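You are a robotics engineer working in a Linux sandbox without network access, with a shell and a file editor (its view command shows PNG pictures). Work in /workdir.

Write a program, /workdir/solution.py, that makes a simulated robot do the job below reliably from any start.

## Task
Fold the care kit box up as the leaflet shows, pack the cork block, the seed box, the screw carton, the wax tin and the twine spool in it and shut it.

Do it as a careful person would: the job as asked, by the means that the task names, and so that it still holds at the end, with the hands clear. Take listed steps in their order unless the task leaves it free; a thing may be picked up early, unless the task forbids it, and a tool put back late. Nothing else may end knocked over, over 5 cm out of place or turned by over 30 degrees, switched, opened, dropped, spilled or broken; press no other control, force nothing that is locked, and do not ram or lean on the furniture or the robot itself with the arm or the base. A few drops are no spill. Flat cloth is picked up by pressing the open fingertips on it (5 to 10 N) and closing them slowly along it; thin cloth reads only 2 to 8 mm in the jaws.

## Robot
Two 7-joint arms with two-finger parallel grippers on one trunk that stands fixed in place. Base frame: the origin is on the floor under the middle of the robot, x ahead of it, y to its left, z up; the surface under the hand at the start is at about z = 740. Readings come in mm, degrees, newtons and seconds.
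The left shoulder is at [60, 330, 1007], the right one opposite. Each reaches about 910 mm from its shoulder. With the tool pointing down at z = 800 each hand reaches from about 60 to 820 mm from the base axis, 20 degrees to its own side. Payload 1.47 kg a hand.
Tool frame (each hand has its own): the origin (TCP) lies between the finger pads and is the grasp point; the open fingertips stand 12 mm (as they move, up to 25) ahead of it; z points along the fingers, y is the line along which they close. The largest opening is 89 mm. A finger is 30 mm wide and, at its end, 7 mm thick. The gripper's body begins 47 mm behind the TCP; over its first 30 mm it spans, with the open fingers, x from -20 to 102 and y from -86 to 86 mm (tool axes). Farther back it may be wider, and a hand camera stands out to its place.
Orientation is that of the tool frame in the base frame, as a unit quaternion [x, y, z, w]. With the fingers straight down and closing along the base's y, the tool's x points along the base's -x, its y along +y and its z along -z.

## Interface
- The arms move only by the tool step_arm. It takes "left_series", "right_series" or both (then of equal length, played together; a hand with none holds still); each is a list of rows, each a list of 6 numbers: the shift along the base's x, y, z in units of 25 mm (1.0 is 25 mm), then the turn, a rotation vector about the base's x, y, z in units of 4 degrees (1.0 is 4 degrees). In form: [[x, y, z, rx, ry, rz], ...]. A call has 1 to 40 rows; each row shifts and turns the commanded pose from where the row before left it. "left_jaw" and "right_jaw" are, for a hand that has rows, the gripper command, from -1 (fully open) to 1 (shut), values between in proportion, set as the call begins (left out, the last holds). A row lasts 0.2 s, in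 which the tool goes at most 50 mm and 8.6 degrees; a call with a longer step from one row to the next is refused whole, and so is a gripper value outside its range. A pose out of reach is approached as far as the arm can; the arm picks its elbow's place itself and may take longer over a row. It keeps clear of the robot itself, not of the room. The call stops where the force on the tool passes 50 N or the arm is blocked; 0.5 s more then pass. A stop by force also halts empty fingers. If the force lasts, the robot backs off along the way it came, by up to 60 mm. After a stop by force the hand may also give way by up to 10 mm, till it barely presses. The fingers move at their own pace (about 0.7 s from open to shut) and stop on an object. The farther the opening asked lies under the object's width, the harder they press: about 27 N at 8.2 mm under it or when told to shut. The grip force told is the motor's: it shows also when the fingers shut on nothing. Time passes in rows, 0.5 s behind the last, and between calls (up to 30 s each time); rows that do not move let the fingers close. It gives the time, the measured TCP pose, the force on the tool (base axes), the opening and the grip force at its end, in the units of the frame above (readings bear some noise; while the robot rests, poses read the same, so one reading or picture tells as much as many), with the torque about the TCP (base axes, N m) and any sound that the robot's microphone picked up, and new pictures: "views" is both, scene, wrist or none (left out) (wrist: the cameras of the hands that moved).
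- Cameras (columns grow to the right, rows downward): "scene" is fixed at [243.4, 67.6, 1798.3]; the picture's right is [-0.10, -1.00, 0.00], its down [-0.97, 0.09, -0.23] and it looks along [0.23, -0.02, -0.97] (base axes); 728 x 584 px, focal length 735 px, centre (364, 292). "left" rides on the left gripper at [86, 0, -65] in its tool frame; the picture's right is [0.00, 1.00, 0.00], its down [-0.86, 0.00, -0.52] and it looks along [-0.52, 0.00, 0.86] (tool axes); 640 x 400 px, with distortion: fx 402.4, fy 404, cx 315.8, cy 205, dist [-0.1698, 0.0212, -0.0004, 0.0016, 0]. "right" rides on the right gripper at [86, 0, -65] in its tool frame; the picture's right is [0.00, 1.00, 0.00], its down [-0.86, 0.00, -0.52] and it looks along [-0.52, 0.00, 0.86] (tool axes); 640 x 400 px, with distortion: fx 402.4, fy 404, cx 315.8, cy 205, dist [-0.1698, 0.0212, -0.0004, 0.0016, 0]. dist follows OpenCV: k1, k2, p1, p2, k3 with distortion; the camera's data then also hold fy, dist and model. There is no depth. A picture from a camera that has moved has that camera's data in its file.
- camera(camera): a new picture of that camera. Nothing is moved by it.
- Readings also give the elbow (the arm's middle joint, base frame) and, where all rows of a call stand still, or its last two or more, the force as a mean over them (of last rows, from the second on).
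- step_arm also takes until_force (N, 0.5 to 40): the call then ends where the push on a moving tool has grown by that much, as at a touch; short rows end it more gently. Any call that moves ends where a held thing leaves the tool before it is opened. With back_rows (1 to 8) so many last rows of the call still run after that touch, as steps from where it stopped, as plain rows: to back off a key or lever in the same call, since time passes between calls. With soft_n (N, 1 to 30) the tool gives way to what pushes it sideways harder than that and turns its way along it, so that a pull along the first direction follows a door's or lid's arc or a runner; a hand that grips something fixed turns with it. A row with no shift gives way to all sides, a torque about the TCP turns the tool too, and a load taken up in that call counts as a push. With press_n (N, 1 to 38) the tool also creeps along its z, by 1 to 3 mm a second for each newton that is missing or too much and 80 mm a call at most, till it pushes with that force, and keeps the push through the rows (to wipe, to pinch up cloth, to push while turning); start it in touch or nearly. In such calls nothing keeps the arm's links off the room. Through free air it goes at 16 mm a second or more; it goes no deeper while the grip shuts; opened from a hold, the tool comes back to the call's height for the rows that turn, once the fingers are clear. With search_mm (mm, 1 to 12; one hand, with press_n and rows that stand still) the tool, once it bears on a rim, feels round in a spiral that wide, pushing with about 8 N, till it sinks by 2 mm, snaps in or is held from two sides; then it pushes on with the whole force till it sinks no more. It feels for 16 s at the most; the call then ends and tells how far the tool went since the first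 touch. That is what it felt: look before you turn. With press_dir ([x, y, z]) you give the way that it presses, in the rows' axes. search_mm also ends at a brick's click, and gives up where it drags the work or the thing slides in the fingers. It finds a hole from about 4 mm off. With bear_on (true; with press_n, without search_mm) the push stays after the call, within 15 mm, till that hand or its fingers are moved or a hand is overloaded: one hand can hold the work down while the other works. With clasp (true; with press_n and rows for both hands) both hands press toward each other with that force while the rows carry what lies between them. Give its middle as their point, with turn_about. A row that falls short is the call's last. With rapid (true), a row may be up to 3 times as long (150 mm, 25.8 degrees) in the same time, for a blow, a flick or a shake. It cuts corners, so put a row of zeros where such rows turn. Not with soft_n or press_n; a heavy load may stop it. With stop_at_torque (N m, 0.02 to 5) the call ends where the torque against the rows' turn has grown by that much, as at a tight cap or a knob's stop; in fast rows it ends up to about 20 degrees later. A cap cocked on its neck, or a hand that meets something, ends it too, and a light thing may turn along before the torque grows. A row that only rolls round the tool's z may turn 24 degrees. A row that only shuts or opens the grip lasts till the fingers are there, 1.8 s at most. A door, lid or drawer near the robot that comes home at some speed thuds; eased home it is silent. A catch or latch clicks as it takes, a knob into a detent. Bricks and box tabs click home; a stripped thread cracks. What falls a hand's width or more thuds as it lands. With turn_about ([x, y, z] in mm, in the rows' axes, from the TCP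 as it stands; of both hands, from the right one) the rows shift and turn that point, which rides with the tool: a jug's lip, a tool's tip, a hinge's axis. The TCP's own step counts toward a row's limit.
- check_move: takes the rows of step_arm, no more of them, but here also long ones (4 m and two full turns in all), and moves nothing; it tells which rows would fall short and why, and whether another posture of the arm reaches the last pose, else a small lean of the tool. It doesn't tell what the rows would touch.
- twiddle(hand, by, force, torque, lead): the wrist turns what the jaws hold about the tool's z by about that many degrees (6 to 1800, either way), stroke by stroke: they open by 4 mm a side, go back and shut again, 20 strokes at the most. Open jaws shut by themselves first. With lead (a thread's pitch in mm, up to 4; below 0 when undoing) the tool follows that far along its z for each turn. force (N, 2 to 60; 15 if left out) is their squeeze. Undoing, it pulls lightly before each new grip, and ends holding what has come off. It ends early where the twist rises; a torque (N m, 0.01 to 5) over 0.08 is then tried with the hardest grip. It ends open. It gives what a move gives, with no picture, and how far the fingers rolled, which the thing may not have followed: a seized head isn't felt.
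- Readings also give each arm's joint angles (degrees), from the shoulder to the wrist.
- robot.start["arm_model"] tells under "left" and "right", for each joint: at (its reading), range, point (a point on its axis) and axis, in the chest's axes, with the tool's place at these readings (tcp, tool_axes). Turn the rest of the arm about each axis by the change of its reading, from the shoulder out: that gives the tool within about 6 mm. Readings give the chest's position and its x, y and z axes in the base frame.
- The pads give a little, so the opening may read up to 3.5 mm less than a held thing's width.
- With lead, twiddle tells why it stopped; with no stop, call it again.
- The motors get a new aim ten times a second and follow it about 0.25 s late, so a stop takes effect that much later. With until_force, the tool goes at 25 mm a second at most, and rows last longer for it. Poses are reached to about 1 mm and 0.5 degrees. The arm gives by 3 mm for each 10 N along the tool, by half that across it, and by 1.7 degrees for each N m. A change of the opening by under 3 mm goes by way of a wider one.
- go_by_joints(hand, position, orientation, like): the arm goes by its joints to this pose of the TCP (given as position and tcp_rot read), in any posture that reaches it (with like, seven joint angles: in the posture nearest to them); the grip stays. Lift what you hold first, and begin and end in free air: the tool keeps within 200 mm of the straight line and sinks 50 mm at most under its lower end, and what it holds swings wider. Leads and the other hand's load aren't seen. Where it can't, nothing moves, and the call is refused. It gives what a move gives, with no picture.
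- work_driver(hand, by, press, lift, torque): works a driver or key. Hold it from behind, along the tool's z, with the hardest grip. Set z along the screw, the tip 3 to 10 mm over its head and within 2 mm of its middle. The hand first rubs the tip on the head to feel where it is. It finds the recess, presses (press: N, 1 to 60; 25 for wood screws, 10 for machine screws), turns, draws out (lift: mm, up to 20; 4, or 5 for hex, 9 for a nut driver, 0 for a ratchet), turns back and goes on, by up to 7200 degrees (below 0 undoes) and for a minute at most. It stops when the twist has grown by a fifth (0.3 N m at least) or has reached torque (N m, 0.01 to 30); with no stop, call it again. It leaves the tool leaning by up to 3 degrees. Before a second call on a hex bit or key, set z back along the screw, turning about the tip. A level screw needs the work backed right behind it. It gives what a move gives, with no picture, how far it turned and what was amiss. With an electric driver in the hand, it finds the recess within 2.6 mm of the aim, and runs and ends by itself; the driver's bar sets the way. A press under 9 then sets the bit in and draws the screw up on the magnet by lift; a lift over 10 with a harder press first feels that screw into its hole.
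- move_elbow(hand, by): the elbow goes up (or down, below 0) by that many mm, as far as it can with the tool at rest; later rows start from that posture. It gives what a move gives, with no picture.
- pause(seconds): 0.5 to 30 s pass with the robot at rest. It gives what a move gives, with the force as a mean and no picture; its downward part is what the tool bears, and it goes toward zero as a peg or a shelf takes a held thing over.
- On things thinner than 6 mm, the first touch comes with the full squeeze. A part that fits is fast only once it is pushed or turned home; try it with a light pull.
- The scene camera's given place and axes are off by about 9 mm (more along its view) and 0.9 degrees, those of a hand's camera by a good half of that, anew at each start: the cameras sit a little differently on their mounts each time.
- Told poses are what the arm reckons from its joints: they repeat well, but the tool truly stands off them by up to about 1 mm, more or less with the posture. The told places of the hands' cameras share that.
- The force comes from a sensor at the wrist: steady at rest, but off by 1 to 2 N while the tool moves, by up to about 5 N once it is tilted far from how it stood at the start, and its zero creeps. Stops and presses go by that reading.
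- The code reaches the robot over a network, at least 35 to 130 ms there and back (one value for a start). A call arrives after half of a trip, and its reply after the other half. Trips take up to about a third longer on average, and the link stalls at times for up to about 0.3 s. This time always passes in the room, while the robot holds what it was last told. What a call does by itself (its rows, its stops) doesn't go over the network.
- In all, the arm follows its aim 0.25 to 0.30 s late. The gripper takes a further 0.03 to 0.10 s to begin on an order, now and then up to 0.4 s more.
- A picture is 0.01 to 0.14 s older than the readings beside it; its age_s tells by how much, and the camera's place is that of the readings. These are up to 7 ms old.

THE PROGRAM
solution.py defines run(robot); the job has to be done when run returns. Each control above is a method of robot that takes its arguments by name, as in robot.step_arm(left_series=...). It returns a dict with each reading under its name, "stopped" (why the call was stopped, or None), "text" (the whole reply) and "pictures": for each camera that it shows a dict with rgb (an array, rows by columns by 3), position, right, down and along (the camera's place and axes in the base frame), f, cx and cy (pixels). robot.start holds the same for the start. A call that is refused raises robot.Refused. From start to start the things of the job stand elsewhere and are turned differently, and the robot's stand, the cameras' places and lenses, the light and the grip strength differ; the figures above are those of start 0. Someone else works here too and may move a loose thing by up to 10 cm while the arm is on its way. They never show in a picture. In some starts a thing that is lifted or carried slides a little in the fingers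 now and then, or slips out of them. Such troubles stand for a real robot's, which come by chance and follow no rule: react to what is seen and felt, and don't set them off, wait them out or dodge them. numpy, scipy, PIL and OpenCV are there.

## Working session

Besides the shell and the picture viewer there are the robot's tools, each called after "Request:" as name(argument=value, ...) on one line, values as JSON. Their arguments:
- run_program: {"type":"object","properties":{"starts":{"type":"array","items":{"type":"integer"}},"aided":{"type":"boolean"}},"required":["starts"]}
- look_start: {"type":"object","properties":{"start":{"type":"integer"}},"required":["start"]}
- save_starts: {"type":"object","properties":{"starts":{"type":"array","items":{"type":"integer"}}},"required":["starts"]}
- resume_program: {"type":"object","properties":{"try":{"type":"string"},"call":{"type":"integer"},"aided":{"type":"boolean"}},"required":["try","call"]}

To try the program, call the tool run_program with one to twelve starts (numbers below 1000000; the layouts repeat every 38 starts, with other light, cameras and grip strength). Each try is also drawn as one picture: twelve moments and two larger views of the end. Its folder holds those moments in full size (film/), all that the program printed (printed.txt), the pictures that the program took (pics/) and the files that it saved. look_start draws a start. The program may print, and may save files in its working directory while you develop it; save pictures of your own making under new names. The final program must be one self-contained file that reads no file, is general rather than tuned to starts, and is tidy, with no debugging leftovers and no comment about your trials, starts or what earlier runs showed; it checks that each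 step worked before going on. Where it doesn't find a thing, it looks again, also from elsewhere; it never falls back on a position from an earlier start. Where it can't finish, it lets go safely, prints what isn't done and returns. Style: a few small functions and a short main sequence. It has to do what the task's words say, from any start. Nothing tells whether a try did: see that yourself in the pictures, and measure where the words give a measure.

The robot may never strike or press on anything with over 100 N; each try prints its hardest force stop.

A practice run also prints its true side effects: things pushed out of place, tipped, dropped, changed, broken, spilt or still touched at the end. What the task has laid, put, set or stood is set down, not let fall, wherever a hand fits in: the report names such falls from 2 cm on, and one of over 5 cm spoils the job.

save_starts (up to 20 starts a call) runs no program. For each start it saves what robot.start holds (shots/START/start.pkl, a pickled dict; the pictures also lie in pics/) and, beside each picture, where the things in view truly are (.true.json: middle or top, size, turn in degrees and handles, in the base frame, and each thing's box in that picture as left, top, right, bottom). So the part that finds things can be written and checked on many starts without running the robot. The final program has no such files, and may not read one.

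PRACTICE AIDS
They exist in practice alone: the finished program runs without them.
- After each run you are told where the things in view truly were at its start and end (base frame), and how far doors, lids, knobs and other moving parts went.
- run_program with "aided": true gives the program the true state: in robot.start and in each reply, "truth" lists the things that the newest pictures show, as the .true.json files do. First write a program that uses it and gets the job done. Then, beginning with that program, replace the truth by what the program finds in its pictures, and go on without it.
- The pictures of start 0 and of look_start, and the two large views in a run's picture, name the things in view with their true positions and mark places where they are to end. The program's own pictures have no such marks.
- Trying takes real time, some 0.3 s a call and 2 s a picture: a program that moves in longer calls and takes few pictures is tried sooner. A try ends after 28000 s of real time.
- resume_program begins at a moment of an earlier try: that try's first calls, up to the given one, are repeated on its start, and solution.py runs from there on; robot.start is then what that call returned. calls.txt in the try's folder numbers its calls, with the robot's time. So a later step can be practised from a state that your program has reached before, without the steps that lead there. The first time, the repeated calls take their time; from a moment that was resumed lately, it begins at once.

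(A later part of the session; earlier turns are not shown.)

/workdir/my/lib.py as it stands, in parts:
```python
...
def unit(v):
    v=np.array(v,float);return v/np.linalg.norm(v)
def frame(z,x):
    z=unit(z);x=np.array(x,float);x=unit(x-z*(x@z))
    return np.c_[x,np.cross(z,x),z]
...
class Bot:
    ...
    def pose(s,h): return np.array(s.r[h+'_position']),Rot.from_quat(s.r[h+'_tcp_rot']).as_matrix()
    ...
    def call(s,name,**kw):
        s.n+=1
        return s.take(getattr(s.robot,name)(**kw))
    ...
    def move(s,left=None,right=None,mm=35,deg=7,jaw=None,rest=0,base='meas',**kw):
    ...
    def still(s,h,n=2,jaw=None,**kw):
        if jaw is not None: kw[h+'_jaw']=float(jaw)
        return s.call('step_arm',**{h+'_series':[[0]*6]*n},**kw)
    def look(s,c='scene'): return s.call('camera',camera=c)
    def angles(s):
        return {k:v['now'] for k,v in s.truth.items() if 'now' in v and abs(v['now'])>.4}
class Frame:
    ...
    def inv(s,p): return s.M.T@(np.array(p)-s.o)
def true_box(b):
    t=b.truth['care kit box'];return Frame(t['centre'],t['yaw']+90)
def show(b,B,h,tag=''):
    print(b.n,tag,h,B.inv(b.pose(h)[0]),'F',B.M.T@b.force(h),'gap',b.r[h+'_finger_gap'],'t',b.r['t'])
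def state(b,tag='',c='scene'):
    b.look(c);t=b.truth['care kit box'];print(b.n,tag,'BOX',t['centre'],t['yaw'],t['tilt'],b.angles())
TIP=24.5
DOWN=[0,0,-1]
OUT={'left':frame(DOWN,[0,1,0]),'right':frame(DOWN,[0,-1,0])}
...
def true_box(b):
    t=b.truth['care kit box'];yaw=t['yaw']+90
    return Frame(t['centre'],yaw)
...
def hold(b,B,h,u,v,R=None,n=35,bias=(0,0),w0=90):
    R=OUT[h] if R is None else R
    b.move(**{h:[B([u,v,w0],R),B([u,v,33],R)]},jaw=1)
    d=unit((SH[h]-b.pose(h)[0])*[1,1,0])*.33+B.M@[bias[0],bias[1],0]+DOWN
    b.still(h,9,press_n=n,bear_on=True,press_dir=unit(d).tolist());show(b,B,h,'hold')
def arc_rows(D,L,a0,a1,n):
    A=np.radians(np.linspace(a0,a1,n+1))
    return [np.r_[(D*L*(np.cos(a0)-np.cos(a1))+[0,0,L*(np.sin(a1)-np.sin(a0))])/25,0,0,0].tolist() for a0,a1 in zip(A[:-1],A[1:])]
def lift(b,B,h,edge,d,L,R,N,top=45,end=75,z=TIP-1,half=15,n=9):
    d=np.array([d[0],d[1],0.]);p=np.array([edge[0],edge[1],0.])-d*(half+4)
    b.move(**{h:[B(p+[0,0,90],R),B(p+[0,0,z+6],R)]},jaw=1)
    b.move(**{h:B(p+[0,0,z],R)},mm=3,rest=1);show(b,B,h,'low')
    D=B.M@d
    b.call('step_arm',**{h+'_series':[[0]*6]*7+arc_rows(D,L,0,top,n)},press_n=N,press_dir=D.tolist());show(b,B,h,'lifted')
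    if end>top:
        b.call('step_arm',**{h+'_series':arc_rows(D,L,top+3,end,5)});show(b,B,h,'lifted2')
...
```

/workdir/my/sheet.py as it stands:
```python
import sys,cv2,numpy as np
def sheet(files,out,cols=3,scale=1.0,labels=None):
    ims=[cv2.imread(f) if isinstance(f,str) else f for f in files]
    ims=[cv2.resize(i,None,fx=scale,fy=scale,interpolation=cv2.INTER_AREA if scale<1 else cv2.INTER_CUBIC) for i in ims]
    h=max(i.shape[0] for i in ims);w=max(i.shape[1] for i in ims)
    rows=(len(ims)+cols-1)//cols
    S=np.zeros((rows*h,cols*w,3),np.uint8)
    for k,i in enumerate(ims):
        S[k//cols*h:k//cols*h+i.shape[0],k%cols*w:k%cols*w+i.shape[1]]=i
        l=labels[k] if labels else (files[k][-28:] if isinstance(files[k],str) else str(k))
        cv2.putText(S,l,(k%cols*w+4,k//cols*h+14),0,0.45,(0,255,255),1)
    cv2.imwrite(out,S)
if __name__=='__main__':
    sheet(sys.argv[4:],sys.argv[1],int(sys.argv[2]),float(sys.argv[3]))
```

```bash
cd /workdir; ls runs/015_start4 runs/015_start4/pics runs/015_start4/film; ls start0/pics; cat shots/4/pics/000_scene.true.json | head -c 6000
```

```text
runs/015_start4:
calls.txt
film
film.png
pics
printed.txt
solution.py

runs/015_start4/film:
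00_21s.png
01_21s.png
02_38s.png
03_48s.png
04_53s.png
05_64s.png
06_77s.png
07_97s.png
08_107s.png
09_125s.png
10_138s.png
11_140s.png

runs/015_start4/pics:
013_scene.json
013_scene.png
014_scene.json
014_scene.png
026_scene.json
026_scene.png
033_scene.json
033_scene.png
043_scene.json
043_scene.png
047_scene.json
047_scene.png
059_scene.json
059_scene.png
073_scene.json
073_scene.png
078_scene.json
078_scene.png
079_right.json
079_right.png
081_scene.json
081_scene.png
082_right.json
082_right.png
000_left.json
000_left.png
000_right.json
000_right.png
000_scene.json
000_scene.png
{"time_s": 0.0, "things": [{"name": "care kit box", "centre": [501.0, -241.0, 741.0], "size": [203.0, 148.0, 3.0], "yaw": -85.0, "tilt": 0, "foot_top_z": [740.0, 743.0], "box": [451, 282, 580, 394]}, {"name": "cork block", "centre": [542.0, 221.0, 763.0], "size": [60.0, 34.0, 22.0], "yaw": -90.0, "tilt": 0, "foot_top_z": [752.0, 774.0], "box": [162, 246, 214, 279]}, {"name": "care kit box inside", "top": [503.0, -241.0, 743.0], "size": [176.0, 111.0], "yaw": -85.0}, {"name": "seed box", "centre": [634.0, 265.0, 762.0], "size": [58.0, 36.0, 20.0], "yaw": -89.0, "tilt": 0, "foot_top_z": [752.0, 772.0], "box": [145, 179, 194, 213]}, {"name": "screw carton", "centre": [628.0, 170.0, 765.0], "size": [50.0, 32.0, 26.0], "yaw": -98.0, "tilt": 0, "foot_top_z": [752.0, 778.0], "box": [215, 189, 259, 225]}, {"name": "wax tin", "centre": [454.0, 273.0, 763.0], "size": [46.0, 46.0, 22.0], "yaw": -93.0, "tilt": 0, "foot_top_z": [752.0, 774.0], "box": [117, 302, 156, 339]}, {"name": "twine spool", "centre": [450.0, 178.0, 767.0], "size": [38.0, 38.0, 30.0], "yaw": -93.0, "tilt": 0, "foot_top_z": [752.0, 782.0], "box": [191, 315, 224, 349]}, {"name": "goods board", "centre": [540.0, 222.0, 746.0], "size":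 [190.0, 280.0, 12.0], "yaw": -93.0, "tilt": 0, "foot_top_z": [740.0, 752.0], "box": [94, 163, 280, 381]}, {"name": "care kit box left front ear", "centre": [392.0, -128.0, 741.0], "handles": [[372.0, -138.0, 741.0]], "moves": "turns", "axis": [-0.09, 1.0, 0.0], "pivot": [419.0, -124.0, 741.0], "now": -0.0, "shut_open": [90.0, 0.0], "box": [421, 387, 450, 431]}, {"name": "care kit box front wall", "centre": [406.0, -250.0, 741.0], "moves": "turns", "axis": [-0.09, 1.0, 0.0], "pivot": [427.0, -248.0, 741.0], "now": -0.0, "shut_open": [90.0, 0.0], "box": [451, 390, 612, 429]}, {"name": "care kit box left side", "centre": [490.0, -118.0, 741.0], "moves": "turns", "axis": [1.0, 0.09, 0.0], "pivot": [492.0, -140.0, 741.0], "now": 0.0, "shut_open": [90.0, 0.0], "box": [420, 283, 453, 389]}, {"name": "care kit box wall top", "centre": [381.0, -252.0, 741.0], "moves": "turns", "axis": [-0.09, 1.0, 0.0], "pivot": [385.0, -252.0, 741.0], "now": -0.0, "shut_open": [90.0, 0.0], "box": [455, 424, 609, 434]}, {"name": "care kit box inner wall", "centre": [357.0, -254.0, 741.0], "handles": [[344.0, -256.0, 741.0]], "moves": "turns", "axis": [-0.09, 1.0, 0.0], "pivot": [378.0, -252.0, 741.0], "now": -0.0, "shut_open": [90.0, 0.0], "box": [455, 429, 609, 468]}, {"name": "care kit box left back ear", "centre": [584.0, -109.0, 741.0], "handles": [[603.0, -116.0, 741.0]], "moves": "turns", "axis": [0.09, -1.0, 0.0], "pivot": [560.0, -111.0, 741.0], "now": 0.0, "shut_open": [90.0, 0.0], "box": [422, 248, 450, 284]}, {"name": "care kit box back wall", "centre": [597.0, -232.0, 741.0], "moves": "turns", "axis": [0.09, -1.0, 0.0], "pivot": [575.0, -234.0, 741.0], "now": -0.0, "shut_open": [90.0, 0.0], "box": [452, 251, 519, 283]}, {"name": "care kit box right front ear", "centre": [415.0, -372.0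, 741.0], "handles": [[394.0, -370.0, 741.0]], "moves": "turns", "axis": [-0.09, 1.0, 0.0], "pivot": [443.0, -371.0, 741.0], "now": -0.0, "shut_open": [90.0, 0.0], "box": [613, 426, 639, 437]}]}
```

View /workdir/start0/pics/000_scene.png

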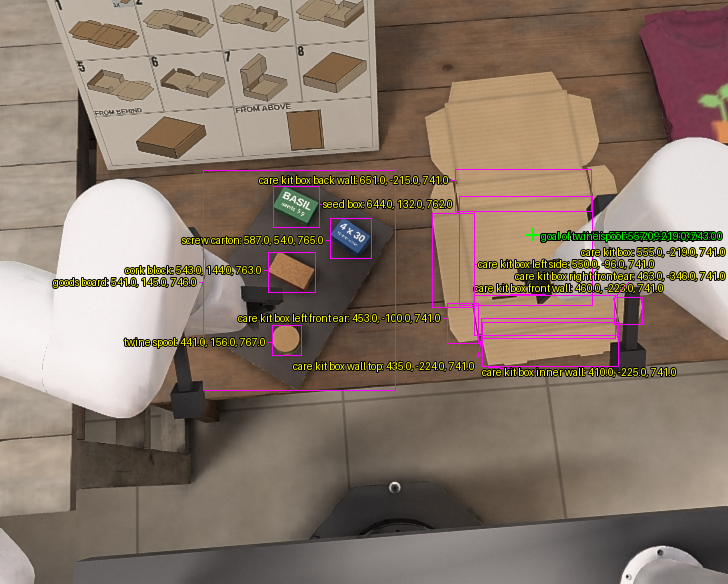

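```bash
cd /workdir; python3 my/sheet.py my/a.png 2 1 runs/015_start4/film/10_138s.png runs/015_start4/film/11_140s.png runs/015_start4/pics/079_right.png runs/015_start4/pics/082_right.png; python3 -c "
import cv2;print(cv2.imread('/workdir/runs/015_start4/film/10_138s.png').shape)"
```

```text
(400, 640, 3)
```

View /workdir/my/a.png

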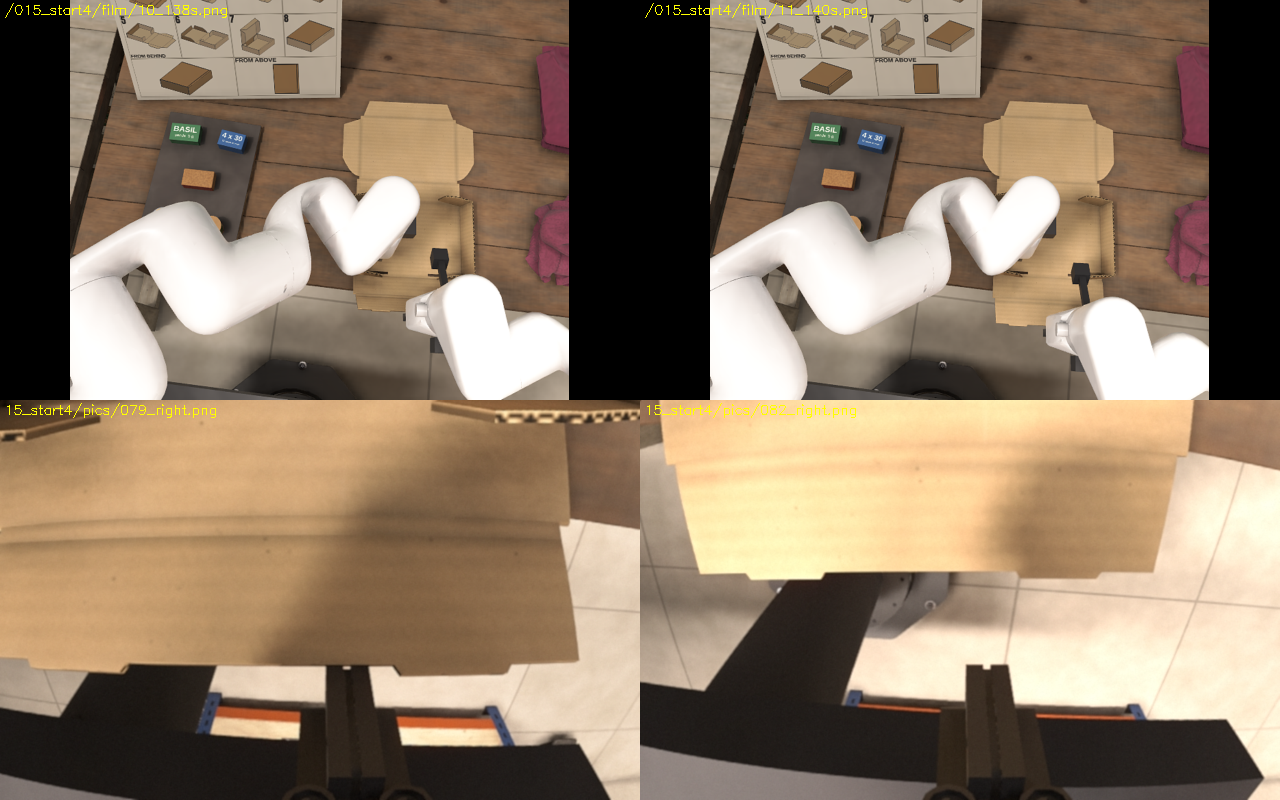

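```bash
cd /workdir; cat >> my/lib.py <<'EOF'
def ztip(gap): return 25-13*((gap-12)/77)**2
def jaw_for(gap): return 1-2*gap/89
def strad(B,h,tip,alpha,gap,v):
    "pose with the inner (+u) finger's pad tip at tip=(u,w), leaning by alpha"
    a=np.radians(alpha);z=np.array([np.sin(a),0,-np.cos(a)]);y=np.array([np.cos(a),0,np.sin(a)])
    R=frame(z,OUT[h][:,0])
    return B(np.array([tip[0],v,tip[1]])-z*ztip(gap)-y*gap/2,R)
def brief(b,tag='',c='scene'):
    b.look(c);t=b.truth['care kit box'];print(b.n,tag,t['centre'],t['yaw'],t['tilt'],' '.join('%s=%.0f'%(''.join(w[0] for w in k.split()),v) for k,v in b.angles().items()))
EOF
cat > my/e1.py <<'EOF'
def run(robot):
    b=Bot(robot);state(b);B=true_box(b);R=OUT['right'];L=OUT['left'];F=frame(DOWN,[1,0,0])
    b.move(left=[B([0,60,80],L),B([45,60,90],F)])
    hold(b,B,'left',45,60,R=F,bias=(-.15,0));brief(b,'','left');B=true_box(b)
    lift(b,B,'right',(-164,-25),(1,0),90,F,10,top=45,end=0,n=14)
    P=lambda u,w:B([u-15,-25,w+TIP],F)
    b.move(right=[P(-118,66),P(-100,62)],mm=8);show(b,B,'right');brief(b,'','left');brief(b)
    b.move(right=[P(-85,45),P(-74,35)],mm=8,rest=10);show(b,B,'right');brief(b,'','left');brief(b)
    b.move(right=[P(-110,35),P(-150,60),P(-150,80)],mm=20);brief(b,'','left');brief(b)
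    g=36;S=lambda u,w,a:strad(B,'right',(u,w),a,g,-15)
    b.move(right=S(-160,60,25),jaw=jaw_for(g));
    for p in [[S(-110,60,25),S(-82,66,25)],[S(-62,66,25)],[S(-48,56,25)],[S(-44,44,25)],[S(-44,28,12)],[S(-44,14,0)]]:
        b.move(right=p,mm=6,deg=3,rest=1);show(b,B,'right');brief(b,'','left')
    brief(b)
EOF
cat my/lib.py my/e1.py > solution.py
```

```text
(no output)
```

Request:
resume_program(try="runs/015_start4", call=55, aided=true)

```text
start 4: the program ran to its end; ended at 170 s after 31 calls; force stops 0; side effects: kit is still touched; kit inner is still touched; picture: runs/016_start4/film.png
truly, at the start (base frame, mm): care kit box middle [501.0, -241.0, 741.0], turned -85.0 degrees; cork block middle [542.0, 221.0, 763.0], turned -90.0 degrees; care kit box inside top [503.0, -241.0, 743.0], turned -85.0 degrees; seed box middle [634.0, 265.0, 762.0], turned -89.0 degrees; screw carton middle [628.0, 170.0, 765.0], turned -98.0 degrees; wax tin middle [454.0, 273.0, 763.0], turned -93.0 degrees; twine spool middle [450.0, 178.0, 767.0], turned -93.0 degrees; goods board middle [540.0, 222.0, 746.0], turned -93.0 degrees; care kit box left front ear middle [392.0, -128.0, 741.0], turned to -0.0 degrees (shut 90.0, open 0.0); care kit box front wall middle [406.0, -250.0, 741.0], turned to -0.0 degrees (shut 90.0, open 0.0); care kit box left side middle [490.0, -118.0, 741.0], turned to 0.0 degrees (shut 90.0, open 0.0); care kit box wall top middle [381.0, -252.0, 741.0], turned to -0.0 degrees (shut 90.0, open 0.0); care kit box inner wall middle [357.0, -254.0, 741.0], turned to -0.0 degrees (shut 90.0, open 0.0); care kit box left back ear middle [584.0, -109.0, 741.0], turned to 0.0 degrees (shut 90.0, open 0.0);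 care kit box back wall middle [597.0, -232.0, 741.0], turned to -0.0 degrees (shut 90.0, open 0.0); care kit box right front ear middle [415.0, -372.0, 741.0], turned to -0.0 degrees (shut 90.0, open 0.0)
truly, at the end (base frame, mm): care kit box middle [474.0, -192.0, 741.0], turned -86.0 degrees; cork block middle [542.0, 221.0, 763.0], turned -90.0 degrees; care kit box inside top [476.0, -192.0, 743.0], turned -86.0 degrees; seed box middle [634.0, 265.0, 762.0], turned -89.0 degrees; screw carton middle [628.0, 170.0, 765.0], turned -98.0 degrees; care kit box left back ear middle [541.0, -102.0, 769.0], turned to 84.3 degrees (shut 90.0, open 0.0); care kit box inner wall middle [385.0, -198.0, 751.0], turned to 7.7 degrees (shut 90.0, open 0.0); care kit box front wall middle [378.0, -199.0, 743.0], turned to 5.1 degrees (shut 90.0, open 0.0); care kit box wall top middle [361.0, -200.0, 746.0], turned to 157.4 degrees (shut 90.0, open 0.0); care kit box left side middle [466.0, -84.0, 762.0], turned to 72.6 degrees (shut 90.0, open 0.0); care kit box right front ear middle [417.0, -280.0, 770.0], turned to 105.1 degrees (shut 90.0, open 0.0); care kit box back wall middle [569.0, -185.0, 741.0], turned to 0.3 degrees (shut 90.0, open 0.0); care kit box left front ear middle [404.0, -114.0, 770.0], turned to 105.2 degrees (shut 90.0, open 0.0); care kit box right side middle [482.0, -300.0, 762.0], turned to 71.9 degrees (shut 90.0, open 0.0); care kit box right back ear middle [553.0, -271.0, 769.0], turned to 83.6 degrees (shut 90.0, open 0.0); care kit box lid middle [660.0, -178.0, 742.0], turned to -0.1 degrees (shut 90.0, open 0.0)
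truly, parts that move: care kit box left front ear turns from 90 (shut) to 0 (open) degrees: -0 at the start, -0.3 to 146.2 on the way, 105.2 at the end; care kit box front wall turns from 90 (shut) to 0 (open) degrees: -0 at the start, -0 to 34.3 on the way, 5.1 at the end; care kit box left side turns from 90 (shut) to 0 (open) degrees: 0 at the start, 0 to 134.3 on the way, 72.6 at the end; care kit box wall top turns from 90 (shut) to 0 (open) degrees: -0 at the start, -0 to 157.4 on the way, 157.4 at the end; care kit box inner wall turns from 90 (shut) to 0 (open) degrees: -0 at the start, -0 to 12.8 on the way, 7.7 at the end; care kit box left back ear turns from 90 (shut) to 0 (open) degrees: 0 at the start, -0.3 to 149.6 on the way, 84.3 at the end; care kit box back wall turns from 90 (shut) to 0 (open) degrees: -0 at the start, -0 to 0.3 on the way, 0.3 at the end; care kit box right front ear turns from 90 (shut) to 0 (open) degrees: -0 at the start, -0.2 to 147.3 on the way, 105.1 at the end
1  BOX [478.0, -195.0, 741.0] -86.0 0 {'left side': 71.6, 'left front ear': 82.2, 'left back ear': 84.3, 'right front ear': 83.1, 'right back ear': 83.7, 'right side': 71.2}
4 hold left [42.  62.1 27.1] F [ 1.5  1.9 22.3] gap 0.0 t 137.8
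5  [473.0, -191.0, 741.0] -86.0 0 ls=72 lfe=82 lbe=84 rfe=83 rbe=84 rs=71
7 low right [-182.7  -25.2   24.2] F [0.5 0.1 0.2] gap 0.0 t 140.6
8 lifted right [-152.6  -26.2   86.4] F [-3.1 -1.1  0.4] gap 0.0 t 145.4
9  right [-114.2  -24.1   88. ] F [-3.1 -0.4  1.9] gap 0.0 t 147.2
10  [474.0, -192.0, 741.0] -86.0 0 ls=72 lfe=82 lbe=84 iw=13 fw=34 wt=62 rfe=83 rbe=84 rs=71
11  [474.0, -192.0, 741.0] -86.0 0 ls=72 lfe=82 lbe=84 iw=13 fw=34 wt=62 rfe=83 rbe=84 rs=71
12  right [-88.4 -25.2  59.9] F [-2.   0.5  2.2] gap 0.0 t 151.0
13  [474.0, -192.0, 741.0] -86.0 0 ls=72 lfe=102 lbe=84 iw=11 fw=23 wt=126 rfe=83 rbe=84 rs=72
14  [474.0, -192.0, 741.0] -86.0 0 ls=72 lfe=102 lbe=84 iw=11 fw=23 wt=126 rfe=83 rbe=84 rs=72
16  [474.0, -192.0, 741.0] -86.0 0 ls=72 lfe=82 lbe=84 iw=2 fw=11 wt=69 rfe=83 rbe=84 rs=72
17  [474.0, -192.0, 741.0] -86.0 0 ls=72 lfe=82 lbe=84 iw=2 fw=11 wt=69 rfe=83 rbe=84 rs=72
   ! right hand out of reach, approached as far as the arm can: row 12 (row 12: the arm would meet the robot's body; short by 1.0 mm and 3.0 degrees)
19  right [-107.1  -15.1   80.1] F [-0.1  0.   0.5] gap 36.0 t 160.9
20  [474.0, -192.0, 741.0] -86.0 0 ls=72 lfe=82 lbe=84 iw=3 fw=14 wt=76 rfe=83 rbe=84 rs=72
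21  right [-88.3 -15.   80.6] F [-1.1  0.5  0.4] gap 36.0 t 162.7
22  [474.0, -192.0, 741.0] -86.0 0 ls=72 lfe=82 lbe=84 iw=4 fw=20 wt=95 rfe=83 rbe=84 rs=72
23  right [-75.  -15.   69.5] F [-2.2  1.4  1.8] gap 36.5 t 164.2
24  [474.0, -192.0, 741.0] -86.0 0 ls=73 lfe=91 lbe=84 iw=7 fw=20 wt=120 rfe=91 rbe=84 rs=72
25  right [-70.5 -15.1  57.8] F [-2.9 -1.2  3.5] gap 36.5 t 165.7
26  [474.0, -192.0, 741.0] -86.0 0 ls=73 lfe=102 lbe=84 iw=8 fw=16 wt=140 rfe=101 rbe=84 rs=72
27  right [-65.1 -14.4  48.9] F [-0.  -0.3  4.2] gap 36.0 t 167.6
28  [474.0, -192.0, 741.0] -86.0 0 ls=73 lfe=99 lbe=84 iw=8 fw=9 wt=148 rfe=99 rbe=84 rs=72
29  right [-62.1 -15.   37.8] F [-0.1  1.3  5.1] gap 36.5 t 169.5
30  [474.0, -192.0, 741.0] -86.0 0 ls=73 lfe=105 lbe=84 iw=8 fw=5 wt=157 rfe=105 rbe=84 rs=72
31  [474.0, -192.0, 741.0] -86.0 0 ls=73 lfe=105 lbe=84 iw=8 fw=5 wt=157 rfe=105 rbe=84 rs=72
```

```bash
cd /workdir
cat >> my/lib.py <<'EOF'
def outer(B,h,tip,alpha,gap,v):
    a=np.radians(alpha);z=np.array([np.sin(a),0,-np.cos(a)]);y=np.array([np.cos(a),0,np.sin(a)])
    return B(np.array([tip[0],v,tip[1]])-z*ztip(gap)+y*gap/2,frame(z,OUT[h][:,0]))
def press_arc(b,B,h,d,L,a0,a1,n,N,wait=6):
    D=B.M@[d[0],d[1],0]
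    b.call('step_arm',**{h+'_series':[[0]*6]*wait+arc_rows(D,L,a0,a1,n)},press_n=N,press_dir=D.tolist());show(b,B,h,'lifted')
EOF
cat > my/e1.py <<'EOF'
def run(robot):
    b=Bot(robot);state(b);B=true_box(b);R=OUT['right'];L=OUT['left'];F=frame(DOWN,[1,0,0])
    b.move(left=[B([0,60,80],L),B([45,75,90],F)])
    hold(b,B,'left',45,75,R=F,bias=(-.15,0));brief(b,'','left');B=true_box(b)
    O=lambda u,w,a=0,v=-25:outer(B,'right',(u,w),a,89,v)
    b.move(right=[O(-169,70,4),O(-169,6,4)],jaw=-1)
    b.move(right=O(-169,-1,4),mm=3,rest=1);show(b,B,'right')
    press_arc(b,B,'right',(1,0),90,0,42,12,8);brief(b,'','left')
    b.move(right=[O(-110,58,4),O(-90,52,2)],mm=8);show(b,B,'right');brief(b,'','left')
    b.move(right=[O(-76,36)],mm=8,rest=8);show(b,B,'right');brief(b,'','left')
    b.move(right=[O(-100,40),O(-130,30,0,-50)],mm=20);brief(b,'','left')
    b.move(right=[O(-122,4,0,-50)],mm=12);brief(b,'','left')
    press_arc(b,B,'right',(1,0),43,11,50,9,14);brief(b,'','left')
    b.move(right=[O(-92,30,0,-50)],mm=6);show(b,B,'right');brief(b,'','left')
    b.move(right=[O(-76,30,0,-50)],mm=6);show(b,B,'right');brief(b,'','left')
    b.move(right=[O(-76,6,0,-50)],mm=10);show(b,B,'right');brief(b,'','left');brief(b)
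EOF
cat my/lib.py my/e1.py > solution.py
```

```text
(no output)
```

Request:
resume_program(try="runs/015_start4", call=55, aided=true)

```text
start 4: the program ran to its end; ended at 165 s after 26 calls; force stops 0; side effects: kit is still touched; kit right front ear is still touched; picture: runs/017_start4/film.png
truly, at the start (base frame, mm): care kit box middle [501.0, -241.0, 741.0], turned -85.0 degrees; cork block middle [542.0, 221.0, 763.0], turned -90.0 degrees; care kit box inside top [503.0, -241.0, 743.0], turned -85.0 degrees; seed box middle [634.0, 265.0, 762.0], turned -89.0 degrees; screw carton middle [628.0, 170.0, 765.0], turned -98.0 degrees; wax tin middle [454.0, 273.0, 763.0], turned -93.0 degrees; twine spool middle [450.0, 178.0, 767.0], turned -93.0 degrees; goods board middle [540.0, 222.0, 746.0], turned -93.0 degrees; care kit box left front ear middle [392.0, -128.0, 741.0], turned to -0.0 degrees (shut 90.0, open 0.0); care kit box front wall middle [406.0, -250.0, 741.0], turned to -0.0 degrees (shut 90.0, open 0.0); care kit box left side middle [490.0, -118.0, 741.0], turned to 0.0 degrees (shut 90.0, open 0.0); care kit box wall top middle [381.0, -252.0, 741.0], turned to -0.0 degrees (shut 90.0, open 0.0); care kit box inner wall middle [357.0, -254.0, 741.0], turned to -0.0 degrees (shut 90.0, open 0.0); care kit box left back ear middle [584.0, -109.0, 741.0], turned to 0.0 degrees (shut 90.0, open 0.0); care kit box back wall middle [597.0, -232.0, 741.0], turned to -0.0 degrees (shut 90.0, open 0.0); care kit box right front ear middle [415.0, -372.0, 741.0], turned to -0.0 degrees (shut 90.0, open 0.0)
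truly, at the end (base frame, mm): care kit box middle [474.0, -192.0, 741.0], turned -86.0 degrees; cork block middle [542.0, 221.0, 763.0], turned -90.0 degrees; care kit box inside top [475.0, -192.0, 743.0], turned -86.0 degrees; seed box middle [634.0, 265.0, 762.0], turned -89.0 degrees; screw carton middle [628.0, 170.0, 765.0], turned -98.0 degrees; care kit box left back ear middle [541.0, -102.0, 769.0], turned to 84.3 degrees (shut 90.0, open 0.0); care kit box left side middle [466.0, -84.0, 762.0], turned to 71.6 degrees (shut 90.0, open 0.0); care kit box right front ear middle [398.0, -283.0, 770.0], turned to 65.4 degrees (shut 90.0, open 0.0); care kit box right side middle [481.0, -300.0, 762.0], turned to 70.0 degrees (shut 90.0, open 0.0); care kit box front wall middle [378.0, -198.0, 742.0], turned to -0.0 degrees (shut 90.0, open 0.0); care kit box back wall middle [569.0, -185.0, 741.0], turned to 0.3 degrees (shut 90.0, open 0.0); care kit box wall top middle [353.0, -200.0, 742.0], turned to -0.4 degrees (shut 90.0, open 0.0); care kit box right back ear middle [553.0, -272.0, 770.0], turned to 83.6 degrees (shut 90.0, open 0.0); care kit box left front ear middle [394.0, -114.0, 770.0], turned to 82.1 degrees (shut 90.0, open 0.0); care kit box inner wall middle [329.0, -202.0, 741.0], turned to -0.1 degrees (shut 90.0, open 0.0); care kit box left lid wing middle [654.0, -66.0, 742.0], turned to 0.1 degrees (shut 90.0, open 0.0)
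truly, parts that move: care kit box left front ear turns from 90 (shut) to 0 (open) degrees: -0 at the start, -0 to 82.2 on the way, 82.1 at the end; care kit box front wall turns from 90 (shut) to 0 (open) degrees: -0 at the start, -0.1 to 0.2 on the way, -0 at the end; care kit box left side turns from 90 (shut) to 0 (open) degrees: 0 at the start, 0 to 71.6 on the way, 71.6 at the end; care kit box wall top turns from 90 (shut) to 0 (open) degrees: -0 at the start, -0.4 to -0 on the way, -0.4 at the end; care kit box inner wall turns from 90 (shut) to 0 (open) degrees: -0 at the start, -0.1 to -0 on the way, -0.1 at the end; care kit box left back ear turns from 90 (shut) to 0 (open) degrees: 0 at the start, 0 to 84.3 on the way, 84.3 at the end; care kit box back wall turns from 90 (shut) to 0 (open) degrees: -0 at the start, -0 to 0.3 on the way, 0.3 at the end; care kit box right front ear turns from 90 (shut) to 0 (open) degrees: -0 at the start, -0 to 83.8 on the way, 65.4 at the end
1  BOX [478.0, -195.0, 741.0] -86.0 0 {'left side': 71.6, 'left front ear': 82.2, 'left back ear': 84.3, 'right front ear': 83.1, 'right back ear': 83.7, 'right side': 71.2}
4 hold left [42.1 77.2 27. ] F [ 0.5  2.6 23. ] gap 0.0 t 138.0
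5  [473.0, -191.0, 741.0] -86.0 0 ls=72 lfe=82 lbe=84 rfe=83 rbe=84 rs=71
7  right [-125.3  -25.1   14.2] F [ 0.4 -0.1  0.2] gap 88.7 t 143.1
8 lifted right [-86.2 -25.7  74.2] F [ 0.2 -0.   0.2] gap 88.7 t 147.3
9  [474.0, -191.0, 741.0] -86.0 0 ls=72 lfe=82 lbe=84 rfe=83 rbe=84 rs=71
10  right [-46.2 -24.7  65. ] F [ 0.2 -0.1  0. ] gap 88.7 t 149.3
11  [474.0, -192.0, 741.0] -86.0 0 ls=72 lfe=82 lbe=84 rfe=83 rbe=84 rs=71
12  right [-31.3 -24.8  48.3] F [0.4 0.1 0.3] gap 88.7 t 152.2
13  [474.0, -192.0, 741.0] -86.0 0 ls=72 lfe=82 lbe=84 rfe=83 rbe=84 rs=71
15  [474.0, -192.0, 741.0] -86.0 0 ls=72 lfe=82 lbe=84 rfe=83 rbe=84 rs=71
17  [474.0, -192.0, 741.0] -86.0 0 ls=72 lfe=82 lbe=84 rfe=83 rbe=84 rs=71
18 lifted right [ 17.4 -50.4  41.3] F [ 0.3 -0.1  0. ] gap 88.7 t 159.0
19  [474.0, -192.0, 741.0] -86.0 0 ls=72 lfe=82 lbe=84 rfe=83 rbe=84 rs=70
20  right [-47.5 -50.1  42.1] F [ 0.7 -0.   0.4] gap 88.7 t 161.9
21  [474.0, -192.0, 741.0] -86.0 0 ls=72 lfe=82 lbe=84 rfe=56 rbe=84 rs=70
22  right [-31.5 -49.6  41.7] F [0.5 0.1 0.4] gap 88.7 t 163.2
23  [474.0, -192.0, 741.0] -86.0 0 ls=72 lfe=82 lbe=84 rfe=66 rbe=84 rs=70
24  right [-32.1 -50.5  17.8] F [ 0.5 -0.2  0. ] gap 88.7 t 164.5
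25  [474.0, -192.0, 741.0] -86.0 0 ls=72 lfe=82 lbe=84 rfe=65 rbe=84 rs=70
26  [474.0, -192.0, 741.0] -86.0 0 ls=72 lfe=82 lbe=84 rfe=65 rbe=84 rs=70
```

```bash
cd /workdir
cat > my/e1.py <<'EOF'
def run(robot):
    b=Bot(robot);state(b);B=true_box(b);R=OUT['right'];L=OUT['left'];F=frame(DOWN,[1,0,0])
    b.move(left=[B([0,60,80],L),B([45,75,90],F)])
    hold(b,B,'left',45,75,R=F,bias=(-.15,0));brief(b,'','left');B=true_box(b)
    lift(b,B,'right',(-164,-25),(1,0),90,F,10,top=45,end=0,n=12)
    P=lambda u,w:B([u-15,-25,w+TIP],F)
    b.move(right=[P(-118,66),P(-100,60),P(-84,42),P(-74,32)],mm=8,rest=8);show(b,B,'right');brief(b,'','left')
    O=lambda u,w,a=0,v=-50:outer(B,'right',(u,w),a,89,v)
    b.move(right=[P(-100,45),P(-125,75)],mm=20)
    b.move(right=[O(-128,80)],jaw=-1);brief(b,'','left')
    b.move(right=[O(-128,4)],mm=12);brief(b,'','left')
    press_arc(b,B,'right',(1,0),43,11,50,9,14);brief(b,'','left')
    b.move(right=[O(-92,30)],mm=6);show(b,B,'right');brief(b,'','left')
    b.move(right=[O(-76,30)],mm=6);show(b,B,'right');brief(b,'','left')
    b.move(right=[O(-76,6)],mm=10);show(b,B,'right');brief(b,'','left');brief(b)
EOF
cat my/lib.py my/e1.py > solution.py
```

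```text
(no output)
```

Request:
resume_program(try="runs/015_start4", call=55, aided=true)

```text
start 4: the program ran to its end; ended at 164 s after 24 calls; force stops 0; side effects: kit is still touched; kit front is still touched; kit inner is still touched; picture: runs/018_start4/film.png
truly, at the start (base frame, mm): care kit box middle [501.0, -241.0, 741.0], turned -85.0 degrees; cork block middle [542.0, 221.0, 763.0], turned -90.0 degrees; care kit box inside top [503.0, -241.0, 743.0], turned -85.0 degrees; seed box middle [634.0, 265.0, 762.0], turned -89.0 degrees; screw carton middle [628.0, 170.0, 765.0], turned -98.0 degrees; wax tin middle [454.0, 273.0, 763.0], turned -93.0 degrees; twine spool middle [450.0, 178.0, 767.0], turned -93.0 degrees; goods board middle [540.0, 222.0, 746.0], turned -93.0 degrees; care kit box left front ear middle [392.0, -128.0, 741.0], turned to -0.0 degrees (shut 90.0, open 0.0); care kit box front wall middle [406.0, -250.0, 741.0], turned to -0.0 degrees (shut 90.0, open 0.0); care kit box left side middle [490.0, -118.0, 741.0], turned to 0.0 degrees (shut 90.0, open 0.0); care kit box wall top middle [381.0, -252.0, 741.0], turned to -0.0 degrees (shut 90.0, open 0.0); care kit box inner wall middle [357.0, -254.0, 741.0], turned to -0.0 degrees (shut 90.0, open 0.0); care kit box left back ear middle [584.0, -109.0, 741.0], turned to 0.0 degrees (shut 90.0, open 0.0); care kit box back wall middle [597.0, -232.0, 741.0], turned to -0.0 degrees (shut 90.0, open 0.0); care kit box right front ear middle [415.0, -372.0, 741.0], turned to -0.0 degrees (shut 90.0, open 0.0)
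truly, at the end (base frame, mm): care kit box middle [475.0, -192.0, 741.0], turned -85.0 degrees; cork block middle [542.0, 221.0, 763.0], turned -90.0 degrees; care kit box inside top [477.0, -192.0, 743.0], turned -85.0 degrees; seed box middle [634.0, 265.0, 762.0], turned -89.0 degrees; screw carton middle [628.0, 170.0, 765.0], turned -98.0 degrees; care kit box left back ear middle [541.0, -102.0, 768.0], turned to 84.3 degrees (shut 90.0, open 0.0); care kit box right front ear middle [420.0, -279.0, 769.0], turned to 108.3 degrees (shut 90.0, open 0.0); care kit box left side middle [466.0, -85.0, 762.0], turned to 74.6 degrees (shut 90.0, open 0.0); care kit box inner wall middle [425.0, -196.0, 797.0], turned to 1.1 degrees (shut 90.0, open 0.0); care kit box front wall middle [401.0, -198.0, 763.0], turned to 88.4 degrees (shut 90.0, open 0.0); care kit box right side middle [485.0, -299.0, 762.0], turned to 74.2 degrees (shut 90.0, open 0.0); care kit box wall top middle [404.0, -198.0, 786.0], turned to 63.3 degrees (shut 90.0, open 0.0); care kit box back wall middle [571.0, -184.0, 741.0], turned to 0.3 degrees (shut 90.0, open 0.0); care kit box left front ear middle [406.0, -115.0, 769.0], turned to 107.8 degrees (shut 90.0, open 0.0); care kit box right back ear middle [556.0, -269.0, 769.0], turned to 83.6 degrees (shut 90.0, open 0.0); care kit box left lid wing middle [654.0, -63.0, 742.0], turned to 0.1 degrees (shut 90.0, open 0.0)
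truly, parts that move: care kit box left front ear turns from 90 (shut) to 0 (open) degrees: -0 at the start, -0 to 107.8 on the way, 107.8 at the end; care kit box front wall turns from 90 (shut) to 0 (open) degrees: -0 at the start, -0 to 88.4 on the way, 88.4 at the end; care kit box left side turns from 90 (shut) to 0 (open) degrees: 0 at the start, 0 to 74.6 on the way, 74.6 at the end; care kit box wall top turns from 90 (shut) to 0 (open) degrees: -0 at the start, -0 to 130.4 on the way, 63.3 at the end; care kit box inner wall turns from 90 (shut) to 0 (open) degrees: -0 at the start, -0 to 10.2 on the way, 1.1 at the end; care kit box left back ear turns from 90 (shut) to 0 (open) degrees: 0 at the start, 0 to 84.3 on the way, 84.3 at the end; care kit box back wall turns from 90 (shut) to 0 (open) degrees: -0 at the start, -0 to 0.3 on the way, 0.3 at the end; care kit box right front ear turns from 90 (shut) to 0 (open) degrees: -0 at the start, -0 to 108.3 on the way, 108.3 at the end
1  BOX [478.0, -195.0, 741.0] -86.0 0 {'left side': 71.6, 'left front ear': 82.2, 'left back ear': 84.3, 'right front ear': 83.1, 'right back ear': 83.7, 'right side': 71.2}
4 hold left [42.5 77.8 27.1] F [ 1.6  1.8 22.2] gap 0.0 t 137.8
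5  [473.0, -191.0, 741.0] -86.0 0 ls=72 lfe=82 lbe=84 rfe=83 rbe=84 rs=71
7 low right [-183.   -24.5   23.3] F [ 0.4 -0.1  0.1] gap 0.0 t 140.6
8 lifted right [-153.   -25.8   86.7] F [-3.5 -0.7  0.7] gap 0.0 t 145.0
9  right [-88.2 -24.9  57.6] F [-2.4 -0.3  2.6] gap 0.0 t 149.6
10  [474.0, -191.0, 741.0] -86.0 0 ls=72 lfe=103 lbe=84 iw=10 fw=22 wt=130 rfe=103 rbe=84 rs=72
13  [474.0, -192.0, 741.0] -86.0 0 ls=72 lfe=82 lbe=84 iw=1 fw=14 wt=70 rfe=83 rbe=84 rs=72
15  [474.0, -192.0, 741.0] -86.0 0 ls=72 lfe=82 lbe=84 iw=1 fw=14 wt=70 rfe=83 rbe=84 rs=72
16 lifted right [-52.7 -51.5  40.3] F [-9.3 -3.3  5.8] gap 89.3 t 160.1
17  [475.0, -192.0, 741.0] -85.0 0 ls=72 lfe=82 lbe=84 iw=2 fw=54 wt=71 rfe=83 rbe=84 rs=72
18  right [-45.8 -49.6  42.6] F [-5.1 -2.6  2.7] gap 88.7 t 161.1
19  [475.0, -192.0, 741.0] -85.0 0 ls=72 lfe=82 lbe=84 iw=2 fw=65 wt=71 rfe=83 rbe=84 rs=72
20  right [-30.8 -49.3  41.6] F [-4.1  0.6  2.9] gap 88.7 t 162.4
21  [475.0, -192.0, 741.0] -85.0 0 ls=72 lfe=104 lbe=84 iw=1 fw=86 wt=61 rfe=104 rbe=84 rs=72
22  right [-28.9 -49.8  22.4] F [-3.4 -1.2 10.8] gap 89.3 t 163.7
23  [475.0, -192.0, 741.0] -85.0 0 ls=75 lfe=108 lbe=84 iw=1 fw=88 wt=63 rfe=108 rbe=84 rs=74
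24  [475.0, -192.0, 741.0] -85.0 0 ls=75 lfe=108 lbe=84 iw=1 fw=88 wt=63 rfe=108 rbe=84 rs=74
```

```bash
cd /workdir; f=$(ls runs/018_start4/pics/*left.png | tail -6); python3 my/sheet.py my/a.png 3 0.75 $f
```

```text
(no output)
```

View /workdir/my/a.png

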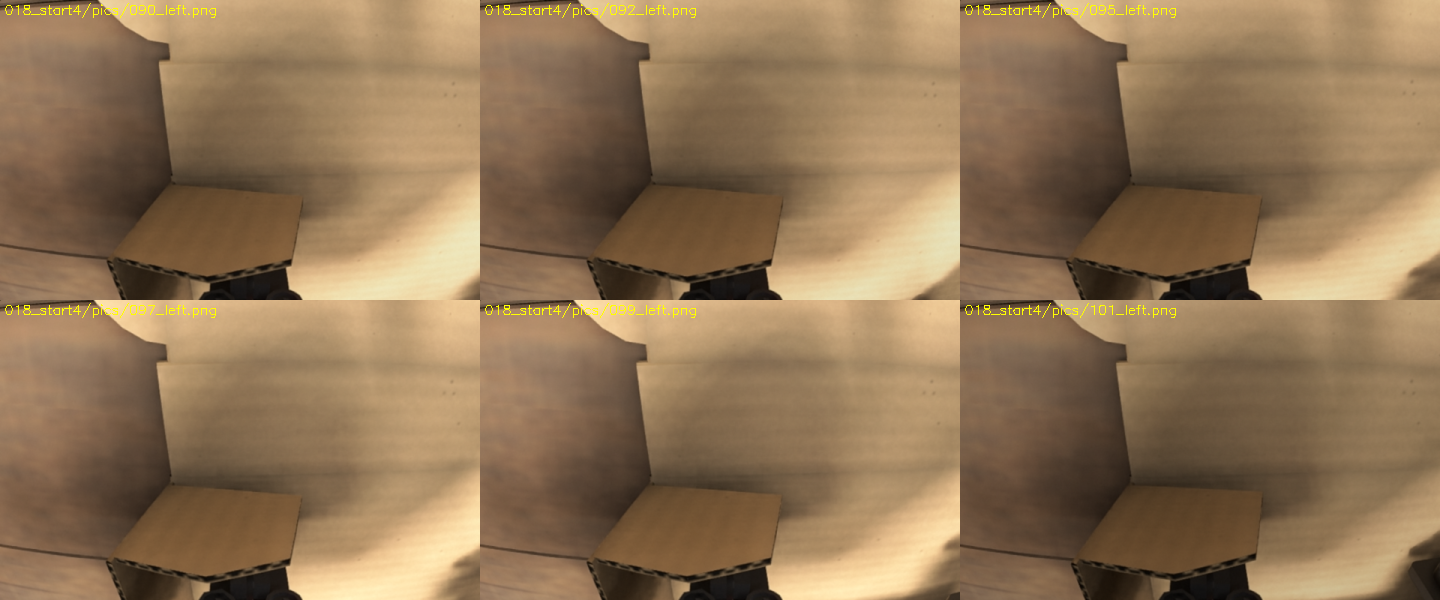

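```bash
cd /workdir; tail -3 runs/018_start4/calls.txt; cat > my/e1.py <<'EOF'
def run(robot):
    b=Bot(robot);brief(b);B=true_box(b);R=OUT['right'];L=OUT['left'];F=frame(DOWN,[1,0,0])
    b.still('right',6,press_n=20,bear_on=True,press_dir=unit([-.1,-.05,-1]).tolist());show(b,B,'right');brief(b)
    b.move(left=[B([45,75,110],F),B([0,100,130],L)]);brief(b,'','left')
    V=frame([0,-.6,-.8],[0,1,0]);b.move(left=B([-50,150,100],V));brief(b,'','left');show(b,B,'right')
    g=36;O=lambda u,w,v=62:outer(B,'left',(u,w),0,g,v)
    b.move(left=[O(-81,100,100),O(-81,75)],jaw=jaw_for(g));brief(b,'','left')
    for w in (55,45,35,25,15):
        b.move(left=O(-81,w),mm=5,rest=1);show(b,B,'left');brief(b,'','left')
    for g in (28,20,12,4):
        b.move(left=O(-78,15),jaw=jaw_for(g),rest=3);show(b,B,'left');brief(b,'','left')
    show(b,B,'right')
    b.move(left=B(B.inv(b.pose('left')[0]),L),jaw=jaw_for(30),rest=3);b.move(left=B([-65,62,100],L));b.move(left=B([-50,150,100],V));brief(b,'','left')
EOF
cat my/lib.py my/e1.py > solution.py
```

```text
77 163.7 s step_arm
78 163.8 s camera
79 163.9 s camera
```

Request:
resume_program(try="runs/018_start4", call=79, aided=true)

```text
start 4: the program ran to its end; ended at 194 s after 31 calls; force stops 1, the hardest at 50 N; side effects: kit inner is still touched; picture: runs/019_start4/film.png
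truly, at the start (base frame, mm): care kit box middle [501.0, -241.0, 741.0], turned -85.0 degrees; cork block middle [542.0, 221.0, 763.0], turned -90.0 degrees; care kit box inside top [503.0, -241.0, 743.0], turned -85.0 degrees; seed box middle [634.0, 265.0, 762.0], turned -89.0 degrees; screw carton middle [628.0, 170.0, 765.0], turned -98.0 degrees; wax tin middle [454.0, 273.0, 763.0], turned -93.0 degrees; twine spool middle [450.0, 178.0, 767.0], turned -93.0 degrees; goods board middle [540.0, 222.0, 746.0], turned -93.0 degrees; care kit box left front ear middle [392.0, -128.0, 741.0], turned to -0.0 degrees (shut 90.0, open 0.0); care kit box front wall middle [406.0, -250.0, 741.0], turned to -0.0 degrees (shut 90.0, open 0.0); care kit box left side middle [490.0, -118.0, 741.0], turned to 0.0 degrees (shut 90.0, open 0.0); care kit box wall top middle [381.0, -252.0, 741.0], turned to -0.0 degrees (shut 90.0, open 0.0); care kit box inner wall middle [357.0, -254.0, 741.0], turned to -0.0 degrees (shut 90.0, open 0.0); care kit box left back ear middle [584.0, -109.0, 741.0], turned to 0.0 degrees (shut 90.0, open 0.0); care kit box back wall middle [597.0, -232.0, 741.0], turned to -0.0 degrees (shut 90.0, open 0.0); care kit box right front ear middle [415.0, -372.0, 741.0], turned to -0.0 degrees (shut 90.0, open 0.0)
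truly, at the end (base frame, mm): care kit box middle [485.0, -186.0, 741.0], turned -83.0 degrees; cork block middle [542.0, 221.0, 763.0], turned -90.0 degrees; care kit box inside top [487.0, -185.0, 743.0], turned -83.0 degrees; seed box middle [634.0, 265.0, 762.0], turned -89.0 degrees; screw carton middle [628.0, 170.0, 765.0], turned -98.0 degrees; wax tin middle [454.0, 273.0, 763.0], turned -93.0 degrees; care kit box right front ear middle [423.0, -271.0, 766.0], turned to 86.7 degrees (shut 90.0, open 0.0); care kit box front wall middle [405.0, -196.0, 762.0], turned to 71.8 degrees (shut 90.0, open 0.0); care kit box inner wall middle [424.0, -194.0, 792.0], turned to 3.4 degrees (shut 90.0, open 0.0); care kit box right side middle [498.0, -288.0, 763.0], turned to 84.4 degrees (shut 90.0, open 0.0); care kit box wall top middle [401.0, -196.0, 784.0], turned to 85.6 degrees (shut 90.0, open 0.0); care kit box left side middle [471.0, -83.0, 763.0], turned to 84.4 degrees (shut 90.0, open 0.0); care kit box left front ear middle [403.0, -119.0, 766.0], turned to 86.7 degrees (shut 90.0, open 0.0); care kit box right back ear middle [568.0, -255.0, 765.0], turned to 83.4 degrees (shut 90.0, open 0.0); care kit box back wall middle [580.0, -173.0, 742.0], turned to 0.1 degrees (shut 90.0, open 0.0); care kit box left back ear middle [547.0, -97.0, 765.0], turned to 84.1 degrees (shut 90.0, open 0.0)
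truly, parts that move: care kit box left front ear turns from 90 (shut) to 0 (open) degrees: -0 at the start, -0 to 114.9 on the way, 86.7 at the end; care kit box front wall turns from 90 (shut) to 0 (open) degrees: -0 at the start, -0 to 88.4 on the way, 71.8 at the end; care kit box left side turns from 90 (shut) to 0 (open) degrees: 0 at the start, 0 to 91.8 on the way, 84.4 at the end; care kit box wall top turns from 90 (shut) to 0 (open) degrees: -0 at the start, -0 to 130.4 on the way, 85.6 at the end; care kit box inner wall turns from 90 (shut) to 0 (open) degrees: -0 at the start, -0 to 12.1 on the way, 3.4 at the end; care kit box left back ear turns from 90 (shut) to 0 (open) degrees: 0 at the start, 0 to 84.3 on the way, 84.1 at the end; care kit box back wall turns from 90 (shut) to 0 (open) degrees: -0 at the start, -0 to 0.3 on the way, 0.1 at the end; care kit box right front ear turns from 90 (shut) to 0 (open) degrees: -0 at the start, -0 to 108.2 on the way, 86.7 at the end
0, 741.0] -85.0 0 lbe=84 ls=79 iw=3 fw=88 wt=73 lfe=112 rbe=84
5  [476.0, -192.0, 741.0] -85.0 0 lbe=84 ls=79 iw=3 fw=88 wt=74 lfe=112 rbe=84 rs=79
7  [476.0, -192.0, 741.0] -85.0 0 lbe=84 ls=79 iw=3 fw=88 wt=74 lfe=112 rbe=84 rs=79
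7  right [-30.7 -48.5  13. ] F [-4.8  0.4 19.8] gap 89.6 t 171.8
9  [476.0, -192.0, 741.0] -85.0 0 lbe=84 ls=79 iw=3 fw=88 wt=74 lfe=112 rbe=84 rs=79
10  left [-62.9  61.8  80.8] F [ 0.3 -0.2  2.1] gap 36.0 t 176.1
11  [476.0, -192.0, 741.0] -85.0 0 lbe=84 ls=79 iw=3 fw=88 wt=74 lfe=113 rbe=84 rs=79
12  left [-61.6  61.8  71. ] F [ 1.6 -0.6  4.9] gap 36.5 t 177.6
13  [476.0, -192.0, 741.0] -85.0 0 lbe=84 ls=88 iw=4 fw=88 wt=87 lfe=115 rbe=84 rs=88
14  left [-57.6  61.8  65.4] F [ 4.7  3.3 15. ] gap 38.0 t 179.1
15  [476.0, -192.0, 741.0] -85.0 0 lbe=84 ls=92 iw=5 fw=88 wt=93 lfe=113 rbe=84 rs=92
16  left [-56.   61.8  62.5] F [ 7.  10.7 35. ] gap 42.0 t 180.9
17  [476.0, -192.0, 741.0] -85.0 0 lbe=84 ls=92 iw=7 fw=88 wt=92 lfe=113 rbe=84 rs=92
   ! stopped in row 5 (left hand): the force on the tool passed its limit at 50 N (the readings are from after the stop) (hand on the other arm); the commanded pose is now the measured one
   stopped: stopped in row 5 (left hand): the force on the tool passed its limit at 50 N (the readings are from after the stop) (hand on the other arm); the commanded pose is now the measured one
18  left [-58.6  57.8  48.6] F [-1.3  1.6  4.5] gap 38.9 t 182.5
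19  [480.0, -192.0, 741.0] -85.0 0 lbe=84 ls=90 iw=3 fw=86 wt=94 lfe=105 rbe=84 rs=90
20  left [-61.6  58.   48.1] F [-0.1 -1.1 14.2] gap 31.6 t 184.0
21  [481.0, -192.0, 741.0] -85.0 0 lbe=84 ls=90 iw=2 fw=86 wt=95 lfe=104 rbe=84 rs=90
22  left [-64.2  58.   47.9] F [ 4.  -5.  20.8] gap 30.4 t 185.5
23  [480.0, -192.0, 741.0] -85.0 0 lbe=84 ls=90 iw=1 fw=84 wt=98 lfe=100 rbe=84 rs=90
24  left [-67.2  58.6  47. ] F [ 7.8 -6.8 29.1] gap 30.7 t 187.0
25  [480.0, -192.0, 741.0] -85.0 0 lbe=84 ls=90 iw=1 fw=80 wt=99 lfe=89 rbe=84 rs=90
26  left [-75.6  64.6  33.5] F [10.2 -9.4 21.1] gap 33.1 t 188.5
27  [480.0, -186.0, 741.0] -82.0 0 lbe=84 ls=90 iw=12 fw=74 wt=95 lfe=89 rbe=83 rs=90
27  right [-32.8 -47.6  13.1] F [-5.8  1.3  5.1] gap 89.3 t 188.5
   ! stopped in row 3 (left hand): the held thing left the tool; the commanded pose is now the measured one
   stopped: stopped in row 3 (left hand): the held thing left the tool; the commanded pose is now the measured one
31  [485.0, -186.0, 741.0] -83.0 0 lbe=84 ls=84 iw=3 fw=72 wt=86 lfe=87 rbe=83 rs=84
```

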